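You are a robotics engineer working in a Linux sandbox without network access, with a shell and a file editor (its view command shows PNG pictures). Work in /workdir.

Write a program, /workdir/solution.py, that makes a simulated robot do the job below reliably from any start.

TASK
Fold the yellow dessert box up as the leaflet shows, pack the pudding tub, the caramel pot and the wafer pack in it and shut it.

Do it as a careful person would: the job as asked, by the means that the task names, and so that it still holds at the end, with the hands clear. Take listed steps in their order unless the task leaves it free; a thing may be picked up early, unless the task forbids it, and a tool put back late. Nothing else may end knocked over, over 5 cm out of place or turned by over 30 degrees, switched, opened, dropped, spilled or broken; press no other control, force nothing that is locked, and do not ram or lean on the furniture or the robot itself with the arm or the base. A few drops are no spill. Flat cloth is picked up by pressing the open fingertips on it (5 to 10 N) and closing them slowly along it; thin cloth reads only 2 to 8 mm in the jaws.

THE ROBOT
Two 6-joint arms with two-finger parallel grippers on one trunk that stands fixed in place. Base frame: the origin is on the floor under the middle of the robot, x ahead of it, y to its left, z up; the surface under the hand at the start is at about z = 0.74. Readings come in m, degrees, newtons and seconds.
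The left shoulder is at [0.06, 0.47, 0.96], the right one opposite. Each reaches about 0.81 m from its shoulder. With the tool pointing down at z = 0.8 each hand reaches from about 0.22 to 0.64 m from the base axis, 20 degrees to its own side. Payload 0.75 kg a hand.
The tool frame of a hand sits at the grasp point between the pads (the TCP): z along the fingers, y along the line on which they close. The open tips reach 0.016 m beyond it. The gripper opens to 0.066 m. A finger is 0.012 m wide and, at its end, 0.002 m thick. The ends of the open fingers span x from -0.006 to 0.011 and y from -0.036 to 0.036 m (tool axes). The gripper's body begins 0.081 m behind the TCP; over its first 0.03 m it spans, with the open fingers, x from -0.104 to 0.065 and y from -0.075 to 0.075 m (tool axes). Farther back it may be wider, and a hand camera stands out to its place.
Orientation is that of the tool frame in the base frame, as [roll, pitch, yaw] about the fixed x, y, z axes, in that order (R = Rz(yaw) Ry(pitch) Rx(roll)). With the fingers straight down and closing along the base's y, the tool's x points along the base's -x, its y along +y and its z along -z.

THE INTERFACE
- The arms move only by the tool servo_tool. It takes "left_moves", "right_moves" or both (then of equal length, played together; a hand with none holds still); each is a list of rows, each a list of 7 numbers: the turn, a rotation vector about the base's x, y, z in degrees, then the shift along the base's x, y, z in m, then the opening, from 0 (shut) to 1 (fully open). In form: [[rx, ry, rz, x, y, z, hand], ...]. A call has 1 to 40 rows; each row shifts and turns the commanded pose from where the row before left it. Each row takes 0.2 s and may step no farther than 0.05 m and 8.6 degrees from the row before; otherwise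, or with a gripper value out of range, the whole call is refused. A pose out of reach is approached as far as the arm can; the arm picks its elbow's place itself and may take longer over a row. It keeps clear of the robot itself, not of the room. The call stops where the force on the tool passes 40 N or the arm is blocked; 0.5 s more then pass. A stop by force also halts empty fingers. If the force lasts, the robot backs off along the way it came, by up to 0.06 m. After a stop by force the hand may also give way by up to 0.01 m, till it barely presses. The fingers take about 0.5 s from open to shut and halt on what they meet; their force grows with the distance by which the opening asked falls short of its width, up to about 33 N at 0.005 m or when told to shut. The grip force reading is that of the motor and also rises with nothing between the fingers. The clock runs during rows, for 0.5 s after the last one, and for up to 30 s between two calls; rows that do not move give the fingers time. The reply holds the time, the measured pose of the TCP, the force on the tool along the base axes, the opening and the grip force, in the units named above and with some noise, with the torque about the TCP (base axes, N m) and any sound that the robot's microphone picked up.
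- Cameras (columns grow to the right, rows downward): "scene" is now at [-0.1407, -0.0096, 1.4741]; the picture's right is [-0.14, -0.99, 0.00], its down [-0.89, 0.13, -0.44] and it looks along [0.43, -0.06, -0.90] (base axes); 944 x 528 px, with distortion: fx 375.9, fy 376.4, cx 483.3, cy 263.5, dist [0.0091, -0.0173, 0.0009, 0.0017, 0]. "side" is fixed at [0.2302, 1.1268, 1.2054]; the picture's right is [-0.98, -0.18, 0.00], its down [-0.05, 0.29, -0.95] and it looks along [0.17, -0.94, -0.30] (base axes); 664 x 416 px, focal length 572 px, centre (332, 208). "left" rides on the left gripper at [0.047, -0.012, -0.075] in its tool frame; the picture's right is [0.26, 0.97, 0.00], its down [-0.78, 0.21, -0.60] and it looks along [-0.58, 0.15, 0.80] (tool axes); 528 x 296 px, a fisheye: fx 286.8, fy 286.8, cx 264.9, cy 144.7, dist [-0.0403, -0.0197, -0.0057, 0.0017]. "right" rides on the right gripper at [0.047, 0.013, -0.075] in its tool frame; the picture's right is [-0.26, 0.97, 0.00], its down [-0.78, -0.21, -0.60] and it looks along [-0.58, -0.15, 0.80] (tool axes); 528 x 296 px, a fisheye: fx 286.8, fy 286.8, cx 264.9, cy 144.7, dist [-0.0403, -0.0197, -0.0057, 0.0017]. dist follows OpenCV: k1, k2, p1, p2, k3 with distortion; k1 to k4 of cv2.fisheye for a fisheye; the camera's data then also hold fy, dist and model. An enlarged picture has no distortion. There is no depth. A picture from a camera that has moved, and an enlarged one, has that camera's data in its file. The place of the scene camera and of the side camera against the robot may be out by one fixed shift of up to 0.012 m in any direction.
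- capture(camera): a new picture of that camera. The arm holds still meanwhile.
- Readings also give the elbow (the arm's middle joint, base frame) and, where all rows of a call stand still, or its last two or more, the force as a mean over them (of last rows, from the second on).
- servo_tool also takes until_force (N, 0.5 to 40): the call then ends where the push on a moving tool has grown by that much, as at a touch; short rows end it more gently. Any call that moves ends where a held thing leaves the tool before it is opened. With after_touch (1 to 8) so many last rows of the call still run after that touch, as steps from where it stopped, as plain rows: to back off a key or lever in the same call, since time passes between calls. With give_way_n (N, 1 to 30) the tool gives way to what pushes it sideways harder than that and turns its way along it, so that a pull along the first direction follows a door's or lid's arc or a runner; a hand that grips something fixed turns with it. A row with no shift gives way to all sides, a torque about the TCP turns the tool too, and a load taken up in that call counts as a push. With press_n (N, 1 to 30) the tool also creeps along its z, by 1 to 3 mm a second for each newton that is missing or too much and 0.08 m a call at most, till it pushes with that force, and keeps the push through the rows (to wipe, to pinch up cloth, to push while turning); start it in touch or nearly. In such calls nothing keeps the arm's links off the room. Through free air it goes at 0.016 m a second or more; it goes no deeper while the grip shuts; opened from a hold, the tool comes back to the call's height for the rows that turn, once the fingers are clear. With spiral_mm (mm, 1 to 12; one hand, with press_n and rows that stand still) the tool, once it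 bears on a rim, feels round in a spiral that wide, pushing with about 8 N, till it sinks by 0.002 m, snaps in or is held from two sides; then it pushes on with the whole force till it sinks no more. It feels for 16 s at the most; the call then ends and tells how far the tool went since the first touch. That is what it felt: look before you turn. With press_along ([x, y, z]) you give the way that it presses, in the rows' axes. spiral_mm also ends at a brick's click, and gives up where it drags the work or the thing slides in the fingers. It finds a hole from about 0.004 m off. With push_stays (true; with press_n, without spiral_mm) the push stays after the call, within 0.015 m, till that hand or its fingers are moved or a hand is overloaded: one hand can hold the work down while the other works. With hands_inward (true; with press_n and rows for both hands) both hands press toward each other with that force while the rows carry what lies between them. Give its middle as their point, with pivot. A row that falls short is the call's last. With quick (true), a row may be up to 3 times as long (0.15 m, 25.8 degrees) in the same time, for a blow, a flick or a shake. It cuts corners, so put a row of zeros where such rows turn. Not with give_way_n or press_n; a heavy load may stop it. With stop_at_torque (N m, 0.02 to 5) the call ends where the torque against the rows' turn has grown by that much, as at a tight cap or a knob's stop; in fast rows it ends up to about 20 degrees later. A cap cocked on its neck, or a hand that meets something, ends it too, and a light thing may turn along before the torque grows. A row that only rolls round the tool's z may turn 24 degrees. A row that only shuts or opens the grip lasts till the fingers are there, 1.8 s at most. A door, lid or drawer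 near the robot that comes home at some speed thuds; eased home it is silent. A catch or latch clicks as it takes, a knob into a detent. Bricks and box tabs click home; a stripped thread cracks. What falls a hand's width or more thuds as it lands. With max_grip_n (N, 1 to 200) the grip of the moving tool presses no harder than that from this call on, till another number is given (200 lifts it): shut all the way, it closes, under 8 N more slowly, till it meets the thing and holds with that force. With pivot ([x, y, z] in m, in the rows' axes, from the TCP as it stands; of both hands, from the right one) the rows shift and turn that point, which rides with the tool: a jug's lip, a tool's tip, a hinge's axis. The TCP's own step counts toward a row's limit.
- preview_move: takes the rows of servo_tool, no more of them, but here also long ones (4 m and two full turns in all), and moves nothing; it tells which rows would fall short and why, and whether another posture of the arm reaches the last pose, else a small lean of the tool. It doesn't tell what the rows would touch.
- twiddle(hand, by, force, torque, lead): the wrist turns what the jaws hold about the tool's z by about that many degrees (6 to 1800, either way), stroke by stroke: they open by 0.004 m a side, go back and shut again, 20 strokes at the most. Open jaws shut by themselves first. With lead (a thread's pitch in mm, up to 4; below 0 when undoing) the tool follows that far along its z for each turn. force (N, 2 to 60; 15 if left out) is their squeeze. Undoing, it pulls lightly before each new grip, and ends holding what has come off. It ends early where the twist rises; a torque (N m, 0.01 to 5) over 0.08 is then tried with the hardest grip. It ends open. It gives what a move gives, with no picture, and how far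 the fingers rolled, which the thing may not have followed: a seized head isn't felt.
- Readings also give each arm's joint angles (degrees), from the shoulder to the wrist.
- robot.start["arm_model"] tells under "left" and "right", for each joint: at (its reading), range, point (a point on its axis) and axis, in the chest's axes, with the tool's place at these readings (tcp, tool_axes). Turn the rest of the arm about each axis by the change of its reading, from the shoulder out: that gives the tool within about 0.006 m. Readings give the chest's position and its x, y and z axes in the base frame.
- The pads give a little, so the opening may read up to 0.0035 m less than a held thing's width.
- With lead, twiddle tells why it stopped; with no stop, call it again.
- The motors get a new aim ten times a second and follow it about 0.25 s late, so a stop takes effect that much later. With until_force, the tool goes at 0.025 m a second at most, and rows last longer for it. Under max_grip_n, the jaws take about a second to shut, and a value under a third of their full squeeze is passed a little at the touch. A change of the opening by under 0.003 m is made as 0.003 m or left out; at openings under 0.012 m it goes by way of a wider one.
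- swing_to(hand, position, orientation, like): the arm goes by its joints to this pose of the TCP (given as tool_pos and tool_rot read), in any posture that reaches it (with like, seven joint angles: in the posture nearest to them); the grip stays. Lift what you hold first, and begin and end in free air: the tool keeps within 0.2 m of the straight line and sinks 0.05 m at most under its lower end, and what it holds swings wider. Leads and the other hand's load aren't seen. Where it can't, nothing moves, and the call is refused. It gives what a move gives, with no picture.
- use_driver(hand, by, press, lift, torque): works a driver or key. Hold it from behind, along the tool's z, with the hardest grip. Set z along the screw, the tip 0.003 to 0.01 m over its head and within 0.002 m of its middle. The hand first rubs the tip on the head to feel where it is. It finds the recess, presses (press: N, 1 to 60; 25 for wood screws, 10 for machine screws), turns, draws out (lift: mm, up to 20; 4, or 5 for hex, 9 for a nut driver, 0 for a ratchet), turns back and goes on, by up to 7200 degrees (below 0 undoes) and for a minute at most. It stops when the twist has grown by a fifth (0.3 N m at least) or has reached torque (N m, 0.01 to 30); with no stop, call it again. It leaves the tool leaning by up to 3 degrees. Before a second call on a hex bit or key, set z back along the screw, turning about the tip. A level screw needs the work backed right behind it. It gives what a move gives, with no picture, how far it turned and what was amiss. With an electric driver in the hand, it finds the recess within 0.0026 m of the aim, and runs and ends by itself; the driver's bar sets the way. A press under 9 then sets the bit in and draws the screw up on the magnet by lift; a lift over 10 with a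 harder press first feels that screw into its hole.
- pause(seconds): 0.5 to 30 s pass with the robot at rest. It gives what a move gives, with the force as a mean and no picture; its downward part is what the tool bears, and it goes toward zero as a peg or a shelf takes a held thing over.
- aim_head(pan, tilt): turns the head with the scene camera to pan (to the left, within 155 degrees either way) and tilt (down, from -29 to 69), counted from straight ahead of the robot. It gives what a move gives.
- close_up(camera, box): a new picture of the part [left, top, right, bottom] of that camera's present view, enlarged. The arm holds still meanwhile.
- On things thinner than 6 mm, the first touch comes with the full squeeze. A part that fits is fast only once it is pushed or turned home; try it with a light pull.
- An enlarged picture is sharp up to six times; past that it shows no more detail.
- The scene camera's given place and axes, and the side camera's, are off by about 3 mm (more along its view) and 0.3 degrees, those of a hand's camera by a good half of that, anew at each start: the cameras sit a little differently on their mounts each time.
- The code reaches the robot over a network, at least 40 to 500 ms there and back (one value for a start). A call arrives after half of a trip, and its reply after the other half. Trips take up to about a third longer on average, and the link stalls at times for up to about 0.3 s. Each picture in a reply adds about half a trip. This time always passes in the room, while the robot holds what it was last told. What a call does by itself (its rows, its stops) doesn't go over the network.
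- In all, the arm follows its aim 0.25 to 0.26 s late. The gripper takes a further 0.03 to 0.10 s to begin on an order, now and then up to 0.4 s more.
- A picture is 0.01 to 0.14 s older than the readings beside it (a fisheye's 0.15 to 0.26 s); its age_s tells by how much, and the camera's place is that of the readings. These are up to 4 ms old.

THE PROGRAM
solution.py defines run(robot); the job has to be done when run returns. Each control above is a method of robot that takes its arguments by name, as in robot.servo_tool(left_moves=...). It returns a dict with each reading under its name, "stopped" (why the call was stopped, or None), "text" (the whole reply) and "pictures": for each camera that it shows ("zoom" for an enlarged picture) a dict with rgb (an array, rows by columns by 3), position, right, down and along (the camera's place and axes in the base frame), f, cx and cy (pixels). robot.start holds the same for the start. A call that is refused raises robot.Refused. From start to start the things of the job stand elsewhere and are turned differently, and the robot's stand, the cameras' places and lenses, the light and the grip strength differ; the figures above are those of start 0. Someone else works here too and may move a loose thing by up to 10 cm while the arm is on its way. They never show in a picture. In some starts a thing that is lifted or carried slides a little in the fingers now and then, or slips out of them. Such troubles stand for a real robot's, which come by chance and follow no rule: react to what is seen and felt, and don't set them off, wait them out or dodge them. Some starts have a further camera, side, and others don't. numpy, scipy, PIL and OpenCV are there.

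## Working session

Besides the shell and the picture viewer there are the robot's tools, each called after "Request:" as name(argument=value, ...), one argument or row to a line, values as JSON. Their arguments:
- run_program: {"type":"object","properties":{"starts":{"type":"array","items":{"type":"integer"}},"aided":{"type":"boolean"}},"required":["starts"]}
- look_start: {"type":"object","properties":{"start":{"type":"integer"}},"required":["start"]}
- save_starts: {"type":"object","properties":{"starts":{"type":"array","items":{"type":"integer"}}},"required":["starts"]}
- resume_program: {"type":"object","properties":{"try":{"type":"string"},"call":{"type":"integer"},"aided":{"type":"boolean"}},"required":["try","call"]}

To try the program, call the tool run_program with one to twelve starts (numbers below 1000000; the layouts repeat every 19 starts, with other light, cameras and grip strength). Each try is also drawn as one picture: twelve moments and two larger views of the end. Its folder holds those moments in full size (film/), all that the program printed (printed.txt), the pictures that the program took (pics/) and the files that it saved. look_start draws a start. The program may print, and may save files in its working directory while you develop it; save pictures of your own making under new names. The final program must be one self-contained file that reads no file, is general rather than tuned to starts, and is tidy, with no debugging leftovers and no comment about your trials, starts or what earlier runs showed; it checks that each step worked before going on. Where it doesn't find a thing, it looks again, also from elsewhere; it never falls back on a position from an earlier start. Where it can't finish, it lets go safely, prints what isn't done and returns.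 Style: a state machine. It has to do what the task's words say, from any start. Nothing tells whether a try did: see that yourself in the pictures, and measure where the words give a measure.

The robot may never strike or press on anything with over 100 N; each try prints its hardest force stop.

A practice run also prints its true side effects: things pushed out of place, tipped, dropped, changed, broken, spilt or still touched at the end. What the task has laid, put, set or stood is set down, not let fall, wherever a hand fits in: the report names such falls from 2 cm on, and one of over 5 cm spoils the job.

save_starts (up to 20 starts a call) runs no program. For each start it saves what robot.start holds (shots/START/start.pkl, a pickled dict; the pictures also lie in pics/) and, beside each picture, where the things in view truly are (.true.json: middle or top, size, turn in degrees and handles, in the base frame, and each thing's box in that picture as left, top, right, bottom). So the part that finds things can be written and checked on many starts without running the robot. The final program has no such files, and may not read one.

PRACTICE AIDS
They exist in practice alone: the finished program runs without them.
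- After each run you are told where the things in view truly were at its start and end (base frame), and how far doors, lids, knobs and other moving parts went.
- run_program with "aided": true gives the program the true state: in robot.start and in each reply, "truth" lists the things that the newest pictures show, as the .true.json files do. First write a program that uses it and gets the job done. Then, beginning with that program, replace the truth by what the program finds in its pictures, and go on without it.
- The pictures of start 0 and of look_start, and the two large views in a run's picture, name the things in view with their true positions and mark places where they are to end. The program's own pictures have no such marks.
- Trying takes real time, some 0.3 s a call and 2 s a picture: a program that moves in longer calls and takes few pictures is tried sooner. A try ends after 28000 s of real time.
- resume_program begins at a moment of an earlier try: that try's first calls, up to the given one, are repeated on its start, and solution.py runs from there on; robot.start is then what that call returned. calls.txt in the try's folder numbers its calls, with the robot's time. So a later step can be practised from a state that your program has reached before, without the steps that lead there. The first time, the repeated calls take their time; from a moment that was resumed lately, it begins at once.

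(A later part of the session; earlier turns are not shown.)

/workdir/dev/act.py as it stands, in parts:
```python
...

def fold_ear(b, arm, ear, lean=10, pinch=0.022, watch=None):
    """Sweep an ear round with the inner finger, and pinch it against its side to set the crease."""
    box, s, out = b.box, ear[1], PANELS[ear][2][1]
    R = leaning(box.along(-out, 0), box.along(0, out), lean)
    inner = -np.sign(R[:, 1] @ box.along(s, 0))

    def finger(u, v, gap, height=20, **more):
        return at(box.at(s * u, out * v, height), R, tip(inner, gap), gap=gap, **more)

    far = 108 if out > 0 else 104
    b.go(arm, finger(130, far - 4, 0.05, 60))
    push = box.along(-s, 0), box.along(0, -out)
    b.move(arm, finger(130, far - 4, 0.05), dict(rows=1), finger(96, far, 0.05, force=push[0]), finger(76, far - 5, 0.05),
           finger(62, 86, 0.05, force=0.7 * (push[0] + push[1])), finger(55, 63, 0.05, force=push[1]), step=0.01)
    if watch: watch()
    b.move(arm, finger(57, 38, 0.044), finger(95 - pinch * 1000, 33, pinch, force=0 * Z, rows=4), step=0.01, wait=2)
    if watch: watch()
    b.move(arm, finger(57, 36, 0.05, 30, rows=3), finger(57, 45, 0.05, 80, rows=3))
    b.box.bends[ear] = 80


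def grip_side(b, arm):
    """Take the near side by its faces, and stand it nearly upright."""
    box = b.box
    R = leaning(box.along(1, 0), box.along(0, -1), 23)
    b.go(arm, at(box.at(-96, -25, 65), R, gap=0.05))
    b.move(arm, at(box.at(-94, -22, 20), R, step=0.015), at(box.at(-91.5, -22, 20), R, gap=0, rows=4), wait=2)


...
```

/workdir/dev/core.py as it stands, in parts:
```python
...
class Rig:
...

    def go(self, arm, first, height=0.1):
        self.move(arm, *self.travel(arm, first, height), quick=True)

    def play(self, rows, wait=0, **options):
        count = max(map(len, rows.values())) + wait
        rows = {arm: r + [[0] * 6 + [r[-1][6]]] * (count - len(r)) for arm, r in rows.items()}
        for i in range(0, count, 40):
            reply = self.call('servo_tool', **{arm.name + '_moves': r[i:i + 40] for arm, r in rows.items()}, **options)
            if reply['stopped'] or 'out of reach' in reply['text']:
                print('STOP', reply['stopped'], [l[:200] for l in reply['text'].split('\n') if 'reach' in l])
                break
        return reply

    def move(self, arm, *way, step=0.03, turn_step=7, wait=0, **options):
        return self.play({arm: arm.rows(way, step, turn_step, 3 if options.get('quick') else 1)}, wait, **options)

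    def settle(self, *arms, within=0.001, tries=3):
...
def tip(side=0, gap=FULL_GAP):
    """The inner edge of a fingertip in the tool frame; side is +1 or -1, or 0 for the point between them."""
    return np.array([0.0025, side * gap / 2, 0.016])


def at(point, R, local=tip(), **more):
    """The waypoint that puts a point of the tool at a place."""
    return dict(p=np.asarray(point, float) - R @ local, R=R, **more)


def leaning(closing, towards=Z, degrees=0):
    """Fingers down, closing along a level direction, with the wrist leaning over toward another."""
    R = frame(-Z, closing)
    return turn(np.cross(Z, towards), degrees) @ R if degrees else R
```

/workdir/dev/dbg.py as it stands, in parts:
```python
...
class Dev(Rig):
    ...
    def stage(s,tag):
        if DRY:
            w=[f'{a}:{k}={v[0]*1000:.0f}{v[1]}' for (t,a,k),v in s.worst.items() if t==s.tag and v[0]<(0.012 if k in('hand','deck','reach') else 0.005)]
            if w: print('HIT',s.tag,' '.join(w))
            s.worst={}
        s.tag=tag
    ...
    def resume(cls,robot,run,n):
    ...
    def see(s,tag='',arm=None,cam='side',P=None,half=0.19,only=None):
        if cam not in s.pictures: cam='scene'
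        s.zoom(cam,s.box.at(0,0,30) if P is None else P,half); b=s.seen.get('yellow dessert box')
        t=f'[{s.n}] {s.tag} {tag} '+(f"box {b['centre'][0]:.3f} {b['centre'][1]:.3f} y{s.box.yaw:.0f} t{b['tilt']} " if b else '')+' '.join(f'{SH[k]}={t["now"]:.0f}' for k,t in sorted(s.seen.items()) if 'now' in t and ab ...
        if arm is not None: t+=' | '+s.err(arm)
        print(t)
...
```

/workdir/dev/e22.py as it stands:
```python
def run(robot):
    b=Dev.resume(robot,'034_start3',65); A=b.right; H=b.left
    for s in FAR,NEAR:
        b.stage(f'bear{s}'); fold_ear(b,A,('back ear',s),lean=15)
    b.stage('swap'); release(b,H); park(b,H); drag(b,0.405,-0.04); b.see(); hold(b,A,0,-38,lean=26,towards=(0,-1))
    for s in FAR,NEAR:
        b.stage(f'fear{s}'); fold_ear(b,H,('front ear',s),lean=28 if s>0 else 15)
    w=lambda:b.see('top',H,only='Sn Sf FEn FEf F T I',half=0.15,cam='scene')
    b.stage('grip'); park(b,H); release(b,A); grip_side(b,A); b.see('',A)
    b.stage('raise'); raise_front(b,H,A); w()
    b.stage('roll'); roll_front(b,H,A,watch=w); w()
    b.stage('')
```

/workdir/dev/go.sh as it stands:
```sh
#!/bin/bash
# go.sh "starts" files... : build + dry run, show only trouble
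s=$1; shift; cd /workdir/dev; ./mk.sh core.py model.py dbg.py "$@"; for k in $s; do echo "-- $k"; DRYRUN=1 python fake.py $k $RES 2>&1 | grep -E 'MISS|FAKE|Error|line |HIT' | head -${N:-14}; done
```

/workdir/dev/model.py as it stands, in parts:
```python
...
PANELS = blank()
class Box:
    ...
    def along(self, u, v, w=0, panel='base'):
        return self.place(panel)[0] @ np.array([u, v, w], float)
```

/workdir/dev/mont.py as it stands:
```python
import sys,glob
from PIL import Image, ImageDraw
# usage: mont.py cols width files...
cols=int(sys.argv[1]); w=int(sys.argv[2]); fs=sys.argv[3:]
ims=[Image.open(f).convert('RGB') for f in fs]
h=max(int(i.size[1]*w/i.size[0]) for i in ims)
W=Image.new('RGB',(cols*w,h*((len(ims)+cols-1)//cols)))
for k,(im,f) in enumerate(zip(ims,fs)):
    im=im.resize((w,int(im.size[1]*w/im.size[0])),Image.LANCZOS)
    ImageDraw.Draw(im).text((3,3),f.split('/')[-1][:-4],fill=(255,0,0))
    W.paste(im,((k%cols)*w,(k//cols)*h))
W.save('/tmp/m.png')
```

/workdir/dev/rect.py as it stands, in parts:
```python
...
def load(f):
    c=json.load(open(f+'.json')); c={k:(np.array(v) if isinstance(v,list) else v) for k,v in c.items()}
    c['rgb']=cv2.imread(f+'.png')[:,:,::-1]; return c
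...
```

Request:
resume_program(
  try="034_start3",
  call=65,
  aided=true,
)

```text
start 3: the program ran to its end; ended at 252 s after 58 calls; force stops 1, the hardest at 40 N; side effects: none; picture: runs/035_start3/film.png
truly, at the start (base frame, m): yellow dessert box middle [0.445, -0.038, 0.757], turned -179.0 degrees; pudding tub middle [0.307, 0.147, 0.772], turned -135.0 degrees; yellow dessert box inside top [0.445, -0.04, 0.759], turned -179.0 degrees; caramel pot middle [0.568, 0.239, 0.772], turned 138.0 degrees; wafer pack middle [0.409, 0.225, 0.772], turned 167.0 degrees; yellow dessert box right side middle [0.329, -0.039, 0.757], turned to 0.0 degrees (shut 90.0, open 0.0); yellow dessert box right back ear middle [0.33, -0.13, 0.757], turned to 0.0 degrees (shut 90.0, open 0.0); yellow dessert box back wall middle [0.446, -0.129, 0.757], turned to -0.0 degrees (shut 90.0, open 0.0); yellow dessert box right front ear middle [0.328, 0.053, 0.757], turned to -0.0 degrees (shut 90.0, open 0.0); white prep board middle [0.445, -0.04, 0.748], turned -89.0 degrees; yellow dessert box right lid wing middle [0.342, -0.218, 0.757], turned to 0.0 degrees (shut 90.0, open 0.0); yellow dessert box front wall middle [0.444, 0.053, 0.757], turned to -0.0 degrees (shut 90.0, open 0.0); yellow dessert box wall top middle [0.444, 0.08, 0.757], turned to -0.0 degrees (shut 90.0, open 0.0); yellow dessert box lid middle [0.447, -0.214, 0.757], turned to 0.0 degrees (shut 90.0, open 0.0); yellow dessert box inner wall middle [0.443, 0.107, 0.757], turned to 0.0 degrees (shut 90.0, open 0.0); yellow dessert box left side middle [0.561, -0.037, 0.757], turned to 0.0 degrees (shut 90.0, open 0.0)
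truly, at the end (base frame, m): yellow dessert box middle [0.509, 0.051, 0.757], turned -164.0 degrees; pudding tub middle [0.307, 0.147, 0.772], turned -135.0 degrees; yellow dessert box inside top [0.51, 0.05, 0.759], turned -164.0 degrees; caramel pot middle [0.576, 0.246, 0.772], turned 132.0 degrees; wafer pack middle [0.41, 0.233, 0.772], turned 178.0 degrees; yellow dessert box front wall middle [0.484, 0.138, 0.757], turned to -0.0 degrees (shut 90.0, open 0.0); yellow dessert box wall top middle [0.476, 0.165, 0.758], turned to 0.9 degrees (shut 90.0, open 0.0); yellow dessert box inner wall middle [0.469, 0.19, 0.758], turned to 1.0 degrees (shut 90.0, open 0.0); yellow dessert box left front ear middle [0.578, 0.167, 0.781], turned to -3.4 degrees (shut 90.0, open 0.0); yellow dessert box left side middle [0.602, 0.078, 0.781], turned to 78.5 degrees (shut 90.0, open 0.0); yellow dessert box right front ear middle [0.382, 0.108, 0.78], turned to -22.4 degrees (shut 90.0, open 0.0); yellow dessert box right side middle [0.418, 0.025, 0.781], turned to 81.2 degrees (shut 90.0, open 0.0); yellow dessert box back wall middle [0.535, -0.036, 0.757], turned to 0.0 degrees (shut 90.0, open 0.0); white prep board middle [0.445, -0.039, 0.748], turned -89.0 degrees; yellow dessert box left back ear middle [0.627, -0.009, 0.781], turned to -1.4 degrees (shut 90.0, open 0.0); yellow dessert box right back ear middle [0.444, -0.062, 0.781], turned to 3.1 degrees (shut 90.0, open 0.0)
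truly, parts that move: yellow dessert box right side turns from 90 (shut) to 0 (open) degrees: 0 at the start, 0 to 151 on the way, 81.2 at the end; yellow dessert box right back ear turns from 90 (shut) to 0 (open) degrees: 0 at the start, -42.5 to 27.2 on the way, 3.1 at the end; yellow dessert box back wall turns from 90 (shut) to 0 (open) degrees: -0 at the start, -10.2 to 0.1 on the way, 0 at the end; yellow dessert box right front ear turns from 90 (shut) to 0 (open) degrees: -0 at the start, -42.6 to -0 on the way, -22.4 at the end; yellow dessert box right lid wing turns from 90 (shut) to 0 (open) degrees: 0 at the start, 0 to 0.3 on the way, 0.3 at the end; yellow dessert box front wall turns from 90 (shut) to 0 (open) degrees: -0 at the start, -0 to 3.9 on the way, -0 at the end; yellow dessert box wall top turns from 90 (shut) to 0 (open) degrees: -0 at the start, -0 to 4.4 on the way, 0.9 at the end; yellow dessert box lid turns from 90 (shut) to 0 (open) degrees: 0 at the start, -0.4 to 7.4 on the way, 0 at the end
he force on the tool passed its limit at 40 N (the readings are from after the stop); the commanded pose is now the measured one []
[82] swap  box 0.520 0.055 y14 t0 I=1 BEn=3 FEn=-22 Sn=82 T=1
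MISS right 0.0644 [ 39.  70.   2.  23.  84. 115.]
MISS right 0.171 [ 39.  70.  10.  24.  79. 112.]
MISS right 0.1227 [ 39.  70.  16.  24.  74. 111.]
STOP None ['left hand out of reach, approached as far as the arm can: row 11 (row 11: the arm is stretched; short by 0.018 m and 2.0 degrees)']
MISS right 0.171 [ 39.  70.  10.  24.  79. 112.]
MISS right 0.0513 [ 39.  70.   2.  23.  85. 116.]
MISS right 0.0396 [ 38.  70.   2.  23.  89. 116.]
MISS right 0.0235 [ 41.  70.   2.  22.  93. 121.]
MISS right 0.0422 [ 42.  70.   2.  22.  99. 124.]
MISS right 0.0669 [ 43.  70.   2.  22. 106. 127.]
MISS right 0.09 [ 44.  70.   2.  22. 112. 130.]
MISS right 0.1114 [ 45.  70.   2.  22. 118. 132.]
MISS right 0.1186 [ 45.  70.   2.  22. 116. 132.]
STOP None ["right hand out of reach, approached as far as the arm can: row 5 (row 5: the arm would meet the robot's body; short by 0.006 m and 1.0 degrees)"]
MISS right 0.1403 [ 45.  70.   2.  21. 112. 130.]
MISS right 0.1388 [ 45.  70.   2.  21. 111. 129.]
[100] grip  box 0.520 0.055 y14 t0 I=1 FEf=-3 Sf=78 BEn=3 FEn=-22 Sn=82 T=1 | e[-214 -321   19] r[  1 -12 -20] F[3 0 0] g0.0/19
MISS right 0.1127 [ 45.  70.   2.  21. 113. 131.]
MISS right 0.1388 [ 45.  70.   2.  21. 111. 129.]
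MISS right 0.1388 [ 45.  70.   2.  21. 111. 129.]
[110] raise top box 0.520 0.055 y14 t0 I=1 FEf=-3 Sf=78 FEn=-22 Sn=82 T=1 | e[ 15 -16 -14] r[-2  1 -4] F[ 17 -13   0] g66.0/0
[113] roll top box 0.520 0.055 y14 t0 I=1 FEf=-3 Sf=78 FEn=-22 Sn=81 T=1 | e[  2 -10  -8] r[-8 16 -6] F[-12   5   1] g60.0/0
[115] roll top box 0.520 0.055 y14 t0 I=1 FEf=-3 Sf=78 FEn=-22 Sn=81 T=1 | e[  0 -11 -13] r[-8 16 -6] F[-18  11   1] g66.0/0
[117] roll top box 0.520 0.055 y14 t0 I=1 FEf=-3 Sf=78 FEn=-22 Sn=81 T=1 | e[  0   4 -18] r[-7 16 -6] F[-11   7   3] g51.0/0
[119] roll top box 0.518 0.049 y15 t0 I=1 FEf=-3 Sf=78 FEn=-22 Sn=81 T=1 | e[ -3   5 -10] r[-8 17 -6] F[-15  11   9] g29.6/0
[121] roll top box 0.514 0.044 y16 t0 I=1 FEf=-3 Sf=78 FEn=-22 Sn=81 | e[ -8   2 -11] r[-11  17  -5] F[3 1 5] g7.5/0
STOP None ['left hand out of reach, approached as far as the arm can: row 4 (row 4: joint 2 at its end (1 is at the shoulder); short by 0.021 m and 1.0 degrees)']
[123] roll top box 0.509 0.051 y16 t0 I=1 FEf=-3 Sf=78 FEn=-22 Sn=81 | e[-12   0 -53] r[-10  18  -6] F[-18  11   2] g30.3/0
```

```bash
cd /workdir; head -3 runs/035_start3/printed.txt | cut -c1-200; sed -n 64,74p runs/035_start3/calls.txt; ls runs/035_start3/film; cd dev; python mont.py 3 520 ../runs/034_start3/pics/$(ls ../runs/034_start3/pics | grep zoom.png | tail -1) $(ls ../runs/035_start3/film/* | head -4); python - <<'E'
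import pickle,numpy as np
np.set_printoptions(precision=3,suppress=True)
with open('/workdir/runs/035_start3/snap.pkl','rb') as f:
    for i in range(6):
        m,d,A,P,r=pickle.load(f); print(m,np.array(r['right_tool_pos']),A['right']['p'],r['right_contact_force'],r['left_tool_pos'],r['left_contact_force'],str(r.get('stopped'))[:30])
E
```

```text
STOP stopped in row 18 (right hand): the force on the tool passed its limit at 40 N (the readings are from after the stop); the commanded pose is now the measured one []
[82] swap  box 0.520 0.055 y14 t0 I=1 BEn=3 FEn=-22 Sn=82 T=1
MISS right 0.0644 [ 39.  70.   2.  23.  84. 115.]
64 132.7 s servo_tool
65 132.8 s close_up
66 134.4 s servo_tool
67 138.6 s servo_tool
68 141.2 s servo_tool
69 143.3 s servo_tool
70 146.1 s servo_tool
71 150.6 s servo_tool
72 153.1 s servo_tool
73 155.1 s servo_tool
74 156.5 s servo_tool
00_104s.png
01_110s.png
02_129s.png
03_139s.png
04_146s.png
05_164s.png
06_173s.png
07_198s.png
08_211s.png
09_222s.png
10_246s.png
11_252s.png
66 [ 0.571 -0.193  0.837] [ 0.566 -0.191  0.831] [-1.9, -1.1, 2.5] [0.3917, -0.0318, 0.774] [-0.7, -0.4, 22.7] None
67 [ 0.507 -0.161  0.801] [ 0.491 -0.154  0.791] [-0.8, -6.2, 4.9] [0.3916, -0.0317, 0.7741] [-0.3, -1.2, 22.3] None
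68 [ 0.505 -0.127  0.799] [ 0.495 -0.124  0.791] [-9.8, -8.5, 3.7] [0.3916, -0.0317, 0.774] [-1.0, -0.1, 23.2] None
69 [ 0.497 -0.135  0.856] [ 0.493 -0.136  0.851] [4.7, 3.8, -3.8] [0.3914, -0.0318, 0.774] [-0.9, -1.0, 23.5] None
70 [ 0.26  -0.187  0.832] [ 0.256 -0.191  0.831] [0.2, 2.0, 3.2] [0.3915, -0.0318, 0.774] [-0.5, -0.5, 23.3] None
71 [ 0.34  -0.175  0.793] [ 0.331 -0.154  0.791] [2.2, 2.3, 2.9] [0.4142, -0.0146, 0.7751] [0.2, 0.7, 3.7] stopped in row 18 (right hand)
```

View /tmp/m.png

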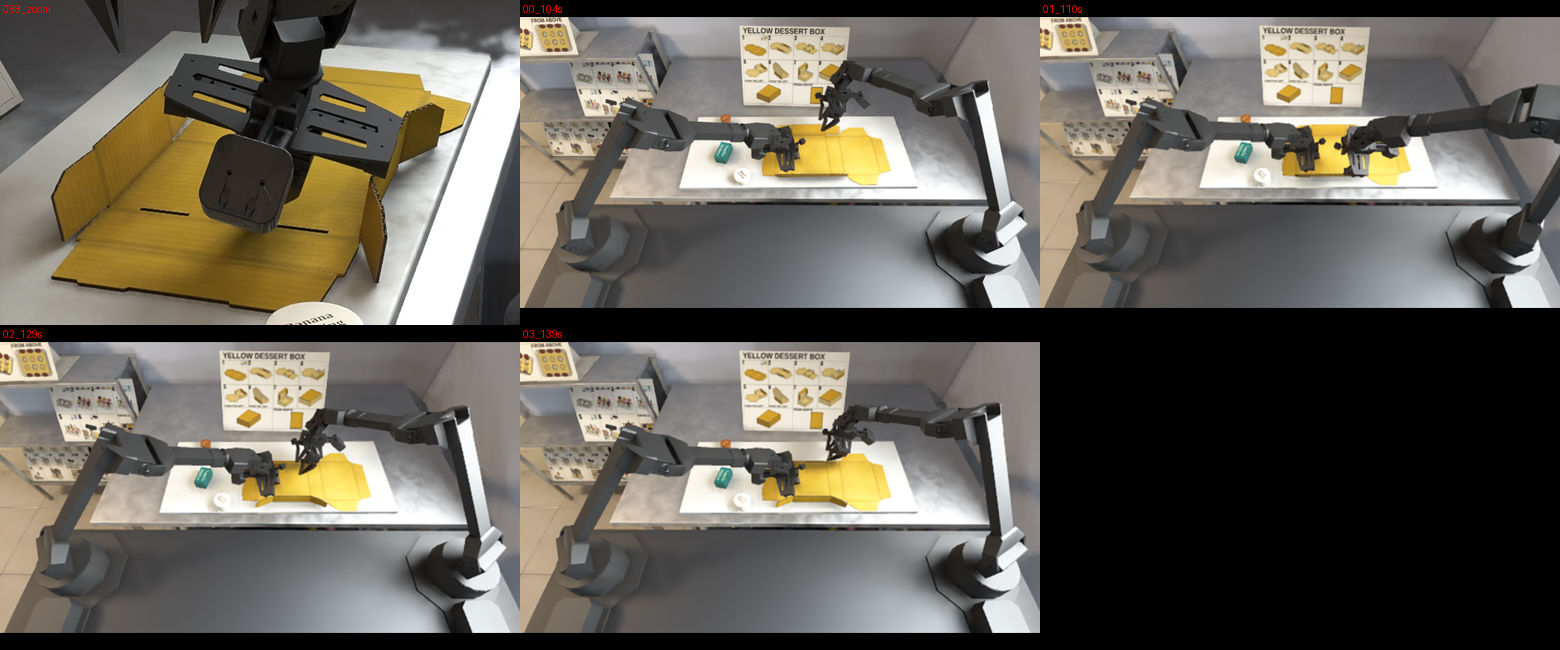

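```bash
cd /workdir/dev; python - <<'E'
import pickle,numpy as np
np.set_printoptions(precision=2,suppress=True)
with open('/workdir/runs/034_start3/snap.pkl','rb') as f:
    for i in range(16):
        m,d,A,P,r=pickle.load(f)
        if i%2: print(m,np.degrees(A['right']['trim']),np.degrees(A['left']['trim']))
s=open('act.py').read()
a=s.index("def fold_ear"); e=s.index("def grip_side")
s=s[:a]+'''def fold_ear(b, arm, ear, lean=15, watch=None):
    """Sweep an ear round with the outer finger, held low, till it lies near its side."""
    box, s, out = b.box, ear[1], PANELS[ear][2][1]
    R = leaning(box.along(-out, 0), box.along(0, out), lean)
    outer = np.sign(R[:, 1] @ box.along(s, 0))

    def finger(u, v, gap, fu=0, fv=0, height=10, **more):
        return at(box.at(s * u, out * v, height), R, tip(outer, gap / 1000), gap=gap / 1000, force=box.along(s * fu, out * fv), **more)

    v = 104 if out > 0 else 101
    b.go(arm, finger(138, v, 66, height=60))
    b.settle(arm, within=0.003)
    b.move(arm, finger(138, v, 66), finger(94, v, 50, -1), finger(76, v - 3, 44, -1.2), finger(62, 90, 44, -0.8, -0.8),
           finger(54, 70, 44, 0, -1), step=0.01)
    if watch: watch()
    b.move(arm, finger(55, 48, 36, 0.5, -1), finger(64, 35, 20, 1, -0.7), finger(75, 31, 10, 1.3, -0.5), step=0.008, wait=2)
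    if watch: watch()
    b.move(arm, finger(58, 36, 10, height=25, rows=3), finger(52, 50, 10, height=80, rows=3))
    b.box.bends[ear] = 80


'''+s[e:]
open('act.py','w').write(s)
s=open('core.py').read()
s=s.replace("""                print('STOP', reply['stopped'], [l[:200] for l in reply['text'].split('\\n') if 'reach' in l])
                break""","""                raise RuntimeError('STOP %s %s' % (str(reply['stopped'])[:80], [l[:200] for l in reply['text'].split('\\n') if 'reach' in l]))""")
open('core.py','w').write(s)
E
sed -i "s/fold_ear(b,A,('back ear',s),lean=15)/fold_ear(b,A,('back ear',s),watch=lambda:b.see('top',A,cam='scene',only='Sn Sf BEn BEf'))/; s/lean=28 if s>0 else 15)/lean=22 if s>0 else 15,watch=lambda:b.see('top',H,cam='scene',only='Sn Sf FEn FEf'))/" e22.py; RES="034_start3 65" ./go.sh 3 act.py e22.py
```

```text
51 [-0.1  -0.1  -0.39 -0.12  0.78 -0.  ] [-0.37  0.07 -0.14  0.85 -0.1  -0.73]
53 [-0.08 -0.22 -0.77 -0.53  0.58  0.4 ] [-0.37  0.07 -0.14  0.85 -0.1  -0.73]
55 [-0.08 -0.22 -0.77 -0.53  0.58  0.4 ] [-0.37  0.07 -0.14  0.85 -0.1  -0.73]
57 [-0.08 -0.22 -0.77 -0.53  0.58  0.4 ] [-0.37  0.07 -0.14  0.85 -0.1  -0.73]
59 [-0.08 -0.22 -0.77 -0.53  0.58  0.4 ] [-0.37  0.07 -0.14  0.85 -0.1  -0.73]
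61 [ 0.06 -0.21 -0.79 -0.44  0.55  0.39] [-0.37  0.07 -0.14  0.85 -0.1  -0.73]
63 [ 0.06 -0.21 -0.79 -0.44  0.55  0.39] [-0.37  0.07 -0.14  0.85 -0.1  -0.73]
65 [ 0.06 -0.21 -0.79 -0.44  0.55  0.39] [-0.37  0.07 -0.14  0.85 -0.1  -0.73]
-- 3
HIT bear-1 r:hand=7@-70,-37,24/121 r:('side', -1)=4@-70,-37,24/121
HIT fear1 l:('front ear', 1)=4@70,39,23/125
HIT fear-1 l:hand=12@-64,38,24/138 l:('side', -1)=4@-70,37,24/139
HIT grip r:('side', -1)=2@-92,-30,33/116
HIT raise r:('side', -1)=2@-91,-30,33/116
```

```bash
cd /workdir/dev; python - <<'E'
s=open('core.py').read()
s=s.replace("    def go(self, arm, first, height=0.1):\n","    def go(self, arm, first, height=0.1):\n        arm.trim = np.zeros(6)\n")
open('core.py','w').write(s)
E
RES="034_start3 65" ./go.sh 3 act.py e22.py | grep -c .
```

```text
6
```

Request:
resume_program(
  try="034_start3",
  call=65,
  aided=true,
)

```text
start 3: the program ran to its end; ended at 244 s after 61 calls; force stops 0; side effects: gift box inner is still touched; gift box right side is still touched; picture: runs/036_start3/film.png
truly, at the start (base frame, m): yellow dessert box middle [0.445, -0.038, 0.757], turned -179.0 degrees; pudding tub middle [0.307, 0.147, 0.772], turned -135.0 degrees; yellow dessert box inside top [0.445, -0.04, 0.759], turned -179.0 degrees; caramel pot middle [0.568, 0.239, 0.772], turned 138.0 degrees; wafer pack middle [0.409, 0.225, 0.772], turned 167.0 degrees; yellow dessert box right side middle [0.329, -0.039, 0.757], turned to 0.0 degrees (shut 90.0, open 0.0); yellow dessert box right back ear middle [0.33, -0.13, 0.757], turned to 0.0 degrees (shut 90.0, open 0.0); yellow dessert box back wall middle [0.446, -0.129, 0.757], turned to -0.0 degrees (shut 90.0, open 0.0); yellow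 dessert box right front ear middle [0.328, 0.053, 0.757], turned to -0.0 degrees (shut 90.0, open 0.0); white prep board middle [0.445, -0.04, 0.748], turned -89.0 degrees; yellow dessert box right lid wing middle [0.342, -0.218, 0.757], turned to 0.0 degrees (shut 90.0, open 0.0); yellow dessert box front wall middle [0.444, 0.053, 0.757], turned to -0.0 degrees (shut 90.0, open 0.0); yellow dessert box wall top middle [0.444, 0.08, 0.757], turned to -0.0 degrees (shut 90.0, open 0.0); yellow dessert box lid middle [0.447, -0.214, 0.757], turned to 0.0 degrees (shut 90.0, open 0.0); yellow dessert box inner wall middle [0.443, 0.107, 0.757], turned to 0.0 degrees (shut 90.0, open 0.0); yellow dessert box left side middle [0.561, -0.037, 0.757], turned to 0.0 degrees (shut 90.0, open 0.0)
truly, at the end (base frame, m): yellow dessert box middle [0.4, -0.045, 0.757], turned -178.0 degrees; pudding tub middle [0.307, 0.147, 0.772], turned -135.0 degrees; yellow dessert box inside top [0.4, -0.047, 0.759], turned -178.0 degrees; caramel pot middle [0.568, 0.239, 0.772], turned 138.0 degrees; wafer pack middle [0.409, 0.225, 0.772], turned 167.0 degrees; yellow dessert box right side middle [0.308, -0.049, 0.782], turned to 88.8 degrees (shut 90.0, open 0.0); yellow dessert box inner wall middle [0.396, 0.031, 0.818], turned to 33.7 degrees (shut 90.0, open 0.0); yellow dessert box right back ear middle [0.337, -0.112, 0.782], turned to 88.2 degrees (shut 90.0, open 0.0); yellow dessert box wall top middle [0.396, 0.05, 0.799], turned to 52.5 degrees (shut 90.0, open 0.0); yellow dessert box front wall middle [0.396, 0.036, 0.777], turned to 51.9 degrees (shut 90.0, open 0.0); yellow dessert box left front ear middle [0.464, 0.023, 0.786], turned to 84.9 degrees (shut 90.0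, open 0.0); yellow dessert box right front ear middle [0.334, 0.015, 0.782], turned to 89.4 degrees (shut 90.0, open 0.0); white prep board middle [0.445, -0.04, 0.748], turned -89.0 degrees; yellow dessert box back wall middle [0.404, -0.136, 0.758], turned to 0.3 degrees (shut 90.0, open 0.0); yellow dessert box left side middle [0.495, -0.041, 0.781], turned to 79.6 degrees (shut 90.0, open 0.0); yellow dessert box left back ear middle [0.472, -0.109, 0.786], turned to 82.7 degrees (shut 90.0, open 0.0)
truly, parts that move: yellow dessert box right side turns from 90 (shut) to 0 (open) degrees: 0 at the start, 0 to 90 on the way, 88.8 at the end; yellow dessert box right back ear turns from 90 (shut) to 0 (open) degrees: 0 at the start, -22.6 to 172 on the way, 88.2 at the end; yellow dessert box back wall turns from 90 (shut) to 0 (open) degrees: -0 at the start, -0.3 to 0.3 on the way, 0.3 at the end; yellow dessert box right front ear turns from 90 (shut) to 0 (open) degrees: -0 at the start, -22.6 to 171.4 on the way, 89.4 at the end; yellow dessert box right lid wing turns from 90 (shut) to 0 (open) degrees: 0 at the start, 0 to 0.2 on the way, 0.2 at the end; yellow dessert box front wall turns from 90 (shut) to 0 (open) degrees: -0 at the start, -2 to 91.5 on the way, 51.9 at the end; yellow dessert box wall top turns from 90 (shut) to 0 (open) degrees: -0 at the start, -0 to 95 on the way, 52.5 at the end; yellow dessert box lid turns from 90 (shut) to 0 (open) degrees: 0 at the start, -0.1 to 0 on the way, 0 at the end
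[68] bear1 top box 0.411 -0.084 y0 t0 BEf=94 Sf=78 Sn=81 | e[ 0  2 -2] r[0 0 0] F[-8 -7  2] g44.2/0
[70] bear1 top box 0.411 -0.084 y0 t0 BEf=158 Sf=64 Sn=81 | e[ 1 -1 -2] r[0 0 0] F[-12  -6   2] g9.9/0
[74] bear-1 top box 0.411 -0.084 y0 t0 BEf=83 BEn=96 Sn=79 | e[-2  2 -2] r[0 0 0] F[-7 -6  4] g43.7/0
[76] bear-1 top box 0.411 -0.084 y0 t0 Sf=64 BEn=172 Sn=78 | e[-2  2 -2] r[1 0 0] F[ 6  2 -6] g9.4/0
[84] swap  box 0.406 -0.047 y0 t0 BEf=83 FEf=-6 Sf=64 BEn=92 FEn=-22 Sn=78
[92] fear1 top box 0.406 -0.049 y0 t0 FEf=94 Sf=79 Sn=78 | e[-1 -3  3] r[0 0 0] F[-8 10  3] g44.4/0
[94] fear1 top box 0.406 -0.049 y0 t0 FEf=162 Sf=69 Sn=78 | e[5 2 3] r[ 0 -1  0] F[-2  2  3] g9.2/0
[98] fear-1 top box 0.405 -0.049 y0 t0 FEf=85 Sf=68 FEn=95 Sn=82 | e[-1 -1  0] r[0 0 0] F[-7 12  3] g43.9/0
[100] fear-1 top box 0.405 -0.050 y0 t0 FEf=85 Sf=68 FEn=171 Sn=67 | e[-9 -4 -2] r[0 1 0] F[ 7 -8 -7] g10.4/0
[106] grip  box 0.404 -0.050 y0 t0 BEf=83 FEf=85 BEn=88 FEn=90 Sn=90 | e[-2  0 -1] r[0 0 0] F[-5 -5  4] g2.0/24
[113] raise top box 0.401 -0.049 y0 t0 F=45 FEf=85 FEn=91 Sn=89 | e[ 0 -2 -2] r[0 0 0] F[ 12 -15   0] g66.0/0
[116] roll top box 0.402 -0.050 y0 t0 F=85 I=3 FEf=88 Sf=68 FEn=91 Sn=89 T=4 | e[4 3 0] r[0 0 1] F[-8 11  0] g59.8/0
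[118] roll top box 0.402 -0.050 y-1 t0 F=92 I=13 FEf=104 Sf=70 FEn=114 Sn=89 T=36 | e[ 2  4 -1] r[0 1 1] F[-5 12  2] g64.8/0
[120] roll top box 0.402 -0.050 y-1 t0 F=91 I=11 FEf=114 Sf=88 FEn=105 Sn=89 T=79 | e[4 3 2] r[0 0 0] F[-9 13  4] g49.8/0
[122] roll top box 0.402 -0.050 y-1 t0 F=89 I=53 FEf=91 Sf=89 FEn=90 Sn=89 T=91 | e[ 3 -1  7] r[ 0 -1  0] F[-6  9  7] g29.2/4
[124] roll top box 0.401 -0.049 y1 t0 F=89 I=65 FEf=90 Sf=90 FEn=90 Sn=90 T=95 | e[ 1 -4  5] r[ 0 -1  0] F[-11  14   5] g19.6/20
[126] roll top box 0.400 -0.045 y2 t0 F=52 I=34 FEf=85 Sf=80 FEn=89 Sn=89 T=53 | e[-4 -4  1] r[1 0 0] F[-3  3 -4] g29.9/0
```

```bash
cd /workdir/dev; python mont.py 2 760 $(ls ../runs/036_start3/pics/*zoom.png | tail -3 | head -2)
```

```text
(no output)
```

View /tmp/m.png

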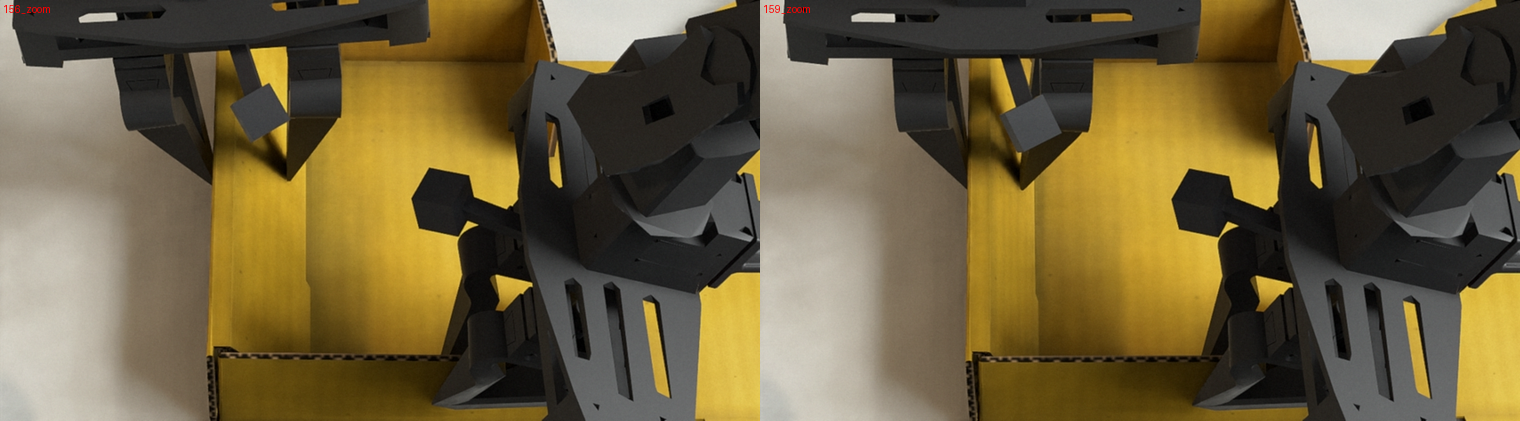

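```bash
cd /workdir/dev; python - <<'E'
import pickle,numpy as np
from PIL import Image
with open('/workdir/runs/036_start3/snap.pkl','rb') as f:
    while True:
        m,d,A,P,r=pickle.load(f)
        if m in(122,124):
            for k in('yellow dessert box','front wall','wall top','inner wall'): print(m,k,{a:b for a,b in d['seen'][k].items() if a in('centre','size','now','tilt')})
            print(r['left_tool_pos'],r['left_tool_rot'])
        if m==124: break
im=Image.open('/workdir/runs/036_start3/pics/159_zoom.png'); W,H=im.size; print(W,H)
im.crop((int(W*.22),int(H*.35),int(W*.5),int(H*.92))).resize((800,910),Image.LANCZOS).point(lambda v:min(255,int(v*1.3))).save('/tmp/m.png')
E
```

```text
122 yellow dessert box {'centre': [0.402, -0.05, 0.757], 'size': [0.183, 0.133, 0.003], 'tilt': 0}
122 front wall {'centre': [0.403, 0.017, 0.782], 'now': 89.2}
122 wall top {'centre': [0.403, 0.013, 0.805], 'now': 91.1}
122 inner wall {'centre': [0.402, -0.004, 0.786], 'now': 53.3}
[0.4196, 0.0066, 0.7955] [-173.0, -1.0, 179.9]
124 yellow dessert box {'centre': [0.401, -0.049, 0.757], 'size': [0.183, 0.133, 0.003], 'tilt': 0}
124 front wall {'centre': [0.4, 0.018, 0.782], 'now': 88.7}
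124 wall top {'centre': [0.4, 0.015, 0.805], 'now': 95.0}
124 inner wall {'centre': [0.4, 0.003, 0.783], 'now': 64.7}
[0.4173, 0.0117, 0.7928] [-178.8, -0.9, 179.8]
944 523
```

View /tmp/m.png

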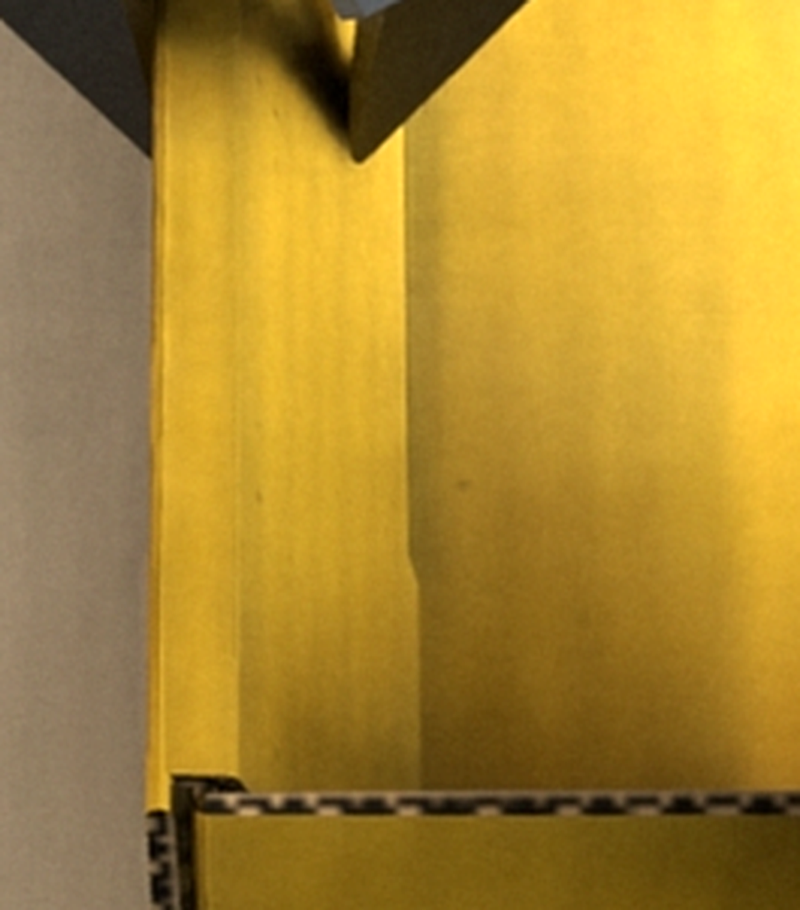

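```bash
cd /workdir/dev; cat > e23.py <<'E'
def run(robot):
    b=Dev.resume(robot,'036_start3',122); A=b.right; H=b.left; box=b.box
    w=lambda t='':b.see(t,H,only='Sn Sf FEn FEf F T I',half=0.12,cam='scene')
    def finger(v, height, gap, fv=0, fz=0, lean=0, **more):
        R = leaning(box.along(0, 1), box.along(0, 1), lean)
        return at(box.at(12, v, height), R, tip(-1, gap / 1000), gap=gap / 1000, force=box.along(0, fv, fz), **more)
    b.stage('low'); b.move(H,finger(32,14,40,0,-2,3,rows=3),finger(32,4,40,0,-2,0,rows=3),wait=2); w('down')
    b.move(H,finger(45,4.5,24,rows=3),finger(63.3,5,0,rows=4),wait=5); w('pinch')
    b.move(H,dict(force=6*Z),wait=3); w('up')
    b.move(H,finger(63.3,5,0,lean=10,rows=3),wait=3); w('lean')
    b.move(H,finger(63.3,5,0,rows=3),finger(50,5,27,rows=3),wait=3); w('open')
    b.stage('')
E
RES="036_start3 122" ./go.sh 3 act.py e23.py
```

```text
-- 3
HIT low l:hand=7@15,51,19/51 l:reach=10@15,51,19/51 l:rim=0@15,58,20/51 l:inner=3@15,63,20/50
```

Request:
resume_program(
  try="036_start3",
  call=122,
  aided=true,
)

```text
start 3: the program ran to its end; ended at 252 s after 10 calls; force stops 0; side effects: gift box is still touched; gift box front is still touched; gift box inner is still touched; gift box right side is still touched; picture: runs/037_start3/film.png
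truly, at the start (base frame, m): yellow dessert box middle [0.445, -0.038, 0.757], turned -179.0 degrees; pudding tub middle [0.307, 0.147, 0.772], turned -135.0 degrees; yellow dessert box inside top [0.445, -0.04, 0.759], turned -179.0 degrees; caramel pot middle [0.568, 0.239, 0.772], turned 138.0 degrees; wafer pack middle [0.409, 0.225, 0.772], turned 167.0 degrees; yellow dessert box right side middle [0.329, -0.039, 0.757], turned to 0.0 degrees (shut 90.0, open 0.0); yellow dessert box right back ear middle [0.33, -0.13, 0.757], turned to 0.0 degrees (shut 90.0, open 0.0); yellow dessert box back wall middle [0.446, -0.129, 0.757], turned to -0.0 degrees (shut 90.0, open 0.0); yellow dessert box right front ear middle [0.328, 0.053, 0.757], turned to -0.0 degrees (shut 90.0, open 0.0); white prep board middle [0.445, -0.04, 0.748], turned -89.0 degrees; yellow dessert box right lid wing middle [0.342, -0.218, 0.757], turned to 0.0 degrees (shut 90.0, open 0.0); yellow dessert box front wall middle [0.444, 0.053, 0.757], turned to -0.0 degrees (shut 90.0, open 0.0); yellow dessert box wall top middle [0.444, 0.08, 0.757], turned to -0.0 degrees (shut 90.0, open 0.0); yellow dessert box lid middle [0.447, -0.214, 0.757], turned to 0.0 degrees (shut 90.0, open 0.0); yellow dessert box inner wall middle [0.443, 0.107, 0.757], turned to 0.0 degrees (shut 90.0, open 0.0); yellow dessert box left side middle [0.561, -0.037, 0.757], turned to 0.0 degrees (shut 90.0, open 0.0)
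truly, at the end (base frame, m): yellow dessert box middle [0.4, -0.046, 0.759], turned -178.0 degrees; pudding tub middle [0.307, 0.147, 0.772], turned -135.0 degrees; yellow dessert box inside top [0.4, -0.047, 0.76], turned -178.0 degrees; caramel pot middle [0.568, 0.239, 0.772], turned 138.0 degrees; wafer pack middle [0.409, 0.225, 0.772], turned 167.0 degrees; yellow dessert box inner wall middle [0.397, 0.006, 0.791], turned to 99.9 degrees (shut 90.0, open 0.0); yellow dessert box front wall middle [0.397, 0.022, 0.783], turned to 87.1 degrees (shut 90.0, open 0.0); yellow dessert box right side middle [0.308, -0.049, 0.782], turned to 89.7 degrees (shut 90.0, open 0.0); yellow dessert box wall top middle [0.397, 0.021, 0.809], turned to 51.6 degrees (shut 90.0, open 0.0); yellow dessert box right back ear middle [0.337, -0.112, 0.782], turned to 88.2 degrees (shut 90.0, open 0.0); yellow dessert box left front ear middle [0.46, 0.02, 0.784], turned to 89.4 degrees (shut 90.0, open 0.0); white prep board middle [0.445, -0.04, 0.748], turned -89.0 degrees; yellow dessert box right front ear middle [0.335, 0.015, 0.782], turned to 89.4 degrees (shut 90.0, open 0.0); yellow dessert box left side middle [0.491, -0.042, 0.784], turned to 89.1 degrees (shut 90.0, open 0.0); yellow dessert box back wall middle [0.403, -0.136, 0.759], turned to 0.1 degrees (shut 90.0, open 0.0); yellow dessert box left back ear middle [0.467, -0.11, 0.784], turned to 82.7 degrees (shut 90.0, open 0.0)
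truly, parts that move: yellow dessert box right side turns from 90 (shut) to 0 (open) degrees: 0 at the start, 0 to 90 on the way, 89.7 at the end; yellow dessert box right back ear turns from 90 (shut) to 0 (open) degrees: 0 at the start, -22.6 to 172 on the way, 88.2 at the end; yellow dessert box back wall turns from 90 (shut) to 0 (open) degrees: -0 at the start, -0.3 to 0.4 on the way, 0.1 at the end; yellow dessert box right front ear turns from 90 (shut) to 0 (open) degrees: -0 at the start, -22.6 to 171.4 on the way, 89.4 at the end; yellow dessert box right lid wing turns from 90 (shut) to 0 (open) degrees: 0 at the start, 0 to 0.2 on the way, 0.2 at the end; yellow dessert box front wall turns from 90 (shut) to 0 (open) degrees: -0 at the start, -2 to 91.5 on the way, 87.1 at the end; yellow dessert box wall top turns from 90 (shut) to 0 (open) degrees: -0 at the start, -0 to 91.1 on the way, 51.6 at the end; yellow dessert box lid turns from 90 (shut) to 0 (open) degrees: 0 at the start, -0.1 to 0 on the way, 0 at the end
[124] low down box 0.402 -0.050 y0 t0 F=87 I=48 FEf=89 Sf=89 FEn=89 Sn=89 T=86 | e[-2 -3  0] r[0 0 0] F[-12  16   3] g40.5/1
[126] low pinch box 0.401 -0.048 y1 t0 F=86 I=92 FEf=89 Sf=89 FEn=89 Sn=89 T=52 | e[-4 -8 -1] r[-1  0  0] F[ 14 -22  -5] g32.3/22
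[128] low up box 0.401 -0.047 y1 t1 F=86 I=94 FEf=89 Sf=89 FEn=89 Sn=89 T=50 | e[-4 -7 -1] r[0 0 0] F[  8 -14  -9] g32.1/21
[130] low lean box 0.401 -0.049 y1 t2 F=89 I=116 FEf=90 Sf=89 FEn=90 Sn=90 T=43 | e[-3 -6 -2] r[0 1 0] F[ 10 -15  -7] g23.8/20
[132] low open box 0.400 -0.046 y2 t1 F=87 I=100 FEf=89 Sf=89 FEn=89 Sn=90 T=52 | e[-5 -3 -1] r[ 1  0 -1] F[-4  4  1] g28.9/6
```

```bash
cd /workdir/dev; python - <<'E'
s=open('e23.py').read()
a=s.index("    b.stage('low')")
s=s[:a]+'''    b.stage('low'); b.move(H,finger(43,20,26,0,-1,0,rows=3),wait=2); w('down')
    b.move(H,finger(44,21,25,0,2,rows=2),finger(54,21,14,0,2,rows=3),finger(63.3,21,0,0,2,rows=4),wait=5); w('pinch')
    b.move(H,finger(63.3,21,0,0,2,lean=10,rows=3),wait=3); w('lean')
    b.move(H,finger(63.3,21,0,rows=3),finger(50,21,27,rows=3),wait=3); w('open')
    b.stage('')
'''
open('e23.py','w').write(s)
E
RES="036_start3 122" ./go.sh 3 act.py e23.py
```

```text
-- 3
HIT low l:hand=11@15,55,35/51 l:reach=12@15,55,35/51
```

Request:
resume_program(
  try="036_start3",
  call=122,
  aided=true,
)

```text
start 3: the program ran to its end; ended at 251 s after 8 calls; force stops 0; side effects: gift box inner is still touched; gift box right side is still touched; picture: runs/038_start3/film.png
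truly, at the start (base frame, m): yellow dessert box middle [0.445, -0.038, 0.757], turned -179.0 degrees; pudding tub middle [0.307, 0.147, 0.772], turned -135.0 degrees; yellow dessert box inside top [0.445, -0.04, 0.759], turned -179.0 degrees; caramel pot middle [0.568, 0.239, 0.772], turned 138.0 degrees; wafer pack middle [0.409, 0.225, 0.772], turned 167.0 degrees; yellow dessert box right side middle [0.329, -0.039, 0.757], turned to 0.0 degrees (shut 90.0, open 0.0); yellow dessert box right back ear middle [0.33, -0.13, 0.757], turned to 0.0 degrees (shut 90.0, open 0.0); yellow dessert box back wall middle [0.446, -0.129, 0.757], turned to -0.0 degrees (shut 90.0, open 0.0); yellow dessert box right front ear middle [0.328, 0.053, 0.757], turned to -0.0 degrees (shut 90.0, open 0.0); white prep board middle [0.445, -0.04, 0.748], turned -89.0 degrees; yellow dessert box right lid wing middle [0.342, -0.218, 0.757], turned to 0.0 degrees (shut 90.0, open 0.0); yellow dessert box front wall middle [0.444, 0.053, 0.757], turned to -0.0 degrees (shut 90.0, open 0.0); yellow dessert box wall top middle [0.444, 0.08, 0.757], turned to -0.0 degrees (shut 90.0, open 0.0); yellow dessert box lid middle [0.447, -0.214, 0.757], turned to 0.0 degrees (shut 90.0, open 0.0); yellow dessert box inner wall middle [0.443, 0.107, 0.757], turned to 0.0 degrees (shut 90.0, open 0.0); yellow dessert box left side middle [0.561, -0.037, 0.757], turned to 0.0 degrees (shut 90.0, open 0.0)
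truly, at the end (base frame, m): yellow dessert box middle [0.401, -0.048, 0.757], turned -179.0 degrees; pudding tub middle [0.307, 0.147, 0.772], turned -135.0 degrees; yellow dessert box inside top [0.401, -0.05, 0.759], turned -179.0 degrees; caramel pot middle [0.568, 0.239, 0.772], turned 138.0 degrees; wafer pack middle [0.409, 0.225, 0.772], turned 167.0 degrees; yellow dessert box wall top middle [0.4, 0.017, 0.806], turned to 84.1 degrees (shut 90.0, open 0.0); yellow dessert box inner wall middle [0.4, 0.0, 0.787], turned to 63.0 degrees (shut 90.0, open 0.0); yellow dessert box front wall middle [0.399, 0.02, 0.782], turned to 87.7 degrees (shut 90.0, open 0.0); yellow dessert box right side middle [0.309, -0.05, 0.782], turned to 88.8 degrees (shut 90.0, open 0.0); yellow dessert box right back ear middle [0.338, -0.113, 0.782], turned to 88.2 degrees (shut 90.0, open 0.0); white prep board middle [0.445, -0.04, 0.748], turned -89.0 degrees; yellow dessert box right front ear middle [0.337, 0.014, 0.782], turned to 89.4 degrees (shut 90.0, open 0.0); yellow dessert box left side middle [0.493, -0.046, 0.782], turned to 88.8 degrees (shut 90.0, open 0.0); yellow dessert box back wall middle [0.403, -0.139, 0.758], turned to 0.0 degrees (shut 90.0, open 0.0); yellow dessert box left back ear middle [0.468, -0.113, 0.782], turned to 82.7 degrees (shut 90.0, open 0.0); yellow dessert box right lid wing middle [0.3, -0.229, 0.758], turned to 0.4 degrees (shut 90.0, open 0.0)
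truly, parts that move: yellow dessert box right side turns from 90 (shut) to 0 (open) degrees: 0 at the start, 0 to 89.7 on the way, 88.8 at the end; yellow dessert box right back ear turns from 90 (shut) to 0 (open) degrees: 0 at the start, 0 to 88.2 on the way, 88.2 at the end; yellow dessert box back wall turns from 90 (shut) to 0 (open) degrees: -0 at the start, -0 to 0.1 on the way, 0 at the end; yellow dessert box right front ear turns from 90 (shut) to 0 (open) degrees: -0 at the start, -0 to 90.8 on the way, 89.4 at the end; yellow dessert box right lid wing turns from 90 (shut) to 0 (open) degrees: 0 at the start, 0 to 0.4 on the way, 0.4 at the end; yellow dessert box front wall turns from 90 (shut) to 0 (open) degrees: -0 at the start, -0 to 89.5 on the way, 87.7 at the end; yellow dessert box wall top turns from 90 (shut) to 0 (open) degrees: -0 at the start, -0 to 93.8 on the way, 84.1 at the end; yellow dessert box lid turns from 90 (shut) to 0 (open) degrees: 0 at the start, 0 to 0 on the way, 0 at the end
[124] low down box 0.401 -0.048 y1 t0 F=90 I=55 Sf=90 FEn=91 Sn=90 T=94 | e[0 1 1] r[1 0 0] F[-13  19   4] g27.5/4
[126] low pinch box 0.402 -0.050 y0 t0 F=89 I=69 Sf=90 FEn=90 Sn=90 T=92 | e[ 1 -3  1] r[0 0 0] F[ 14 -19  -5] g18.9/20
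[128] low lean box 0.402 -0.051 y0 t0 F=89 I=76 Sf=89 FEn=90 Sn=89 T=87 | e[ 3 -4  3] r[-1  0  1] F[ 12 -15  -4] g16.7/24
[130] low open box 0.401 -0.048 y1 t0 F=88 I=63 Sf=89 FEn=89 Sn=89 T=84 | e[ 0 -4  4] r[0 0 0] F[-7  9  2] g28.1/0
```

```bash
cd /workdir/dev; python - <<'E'
s=open('e23.py').read()
a=s.index("    b.stage('low')")
s=s[:a]+'''    b.stage('low'); b.move(H,finger(39,3.5,30,0,-8,0,rows=5),wait=2); w('down')
    b.move(H,finger(39,5,30,rows=2),finger(54,5,14,rows=4),finger(63.3,5,0,rows=4),wait=5); w('pinch')
    b.move(H,finger(63.3,5,0,lean=-8,rows=3),wait=3); w('lean-')
    b.move(H,finger(63.3,5,0,lean=8,rows=4),wait=3); w('lean+')
    b.move(H,finger(63.3,5,0,rows=3),finger(50,5,27,rows=3),wait=3); w('open')
    b.stage('')
'''
open('e23.py','w').write(s)
E
RES="036_start3 122" ./go.sh 3 act.py e23.py
```

```text
-- 3
MISS left 0.0281 [54. 70. 21. -5. 93. 53.]
HIT low l:hand=3@15,60,20/52 l:reach=-7@15,60,20/52 l:lim=0@15,60,20/52 l:rim=0@15,64,20/48 l:front=1@15,61,20/52 l:inner=3@15,63,20/50
```

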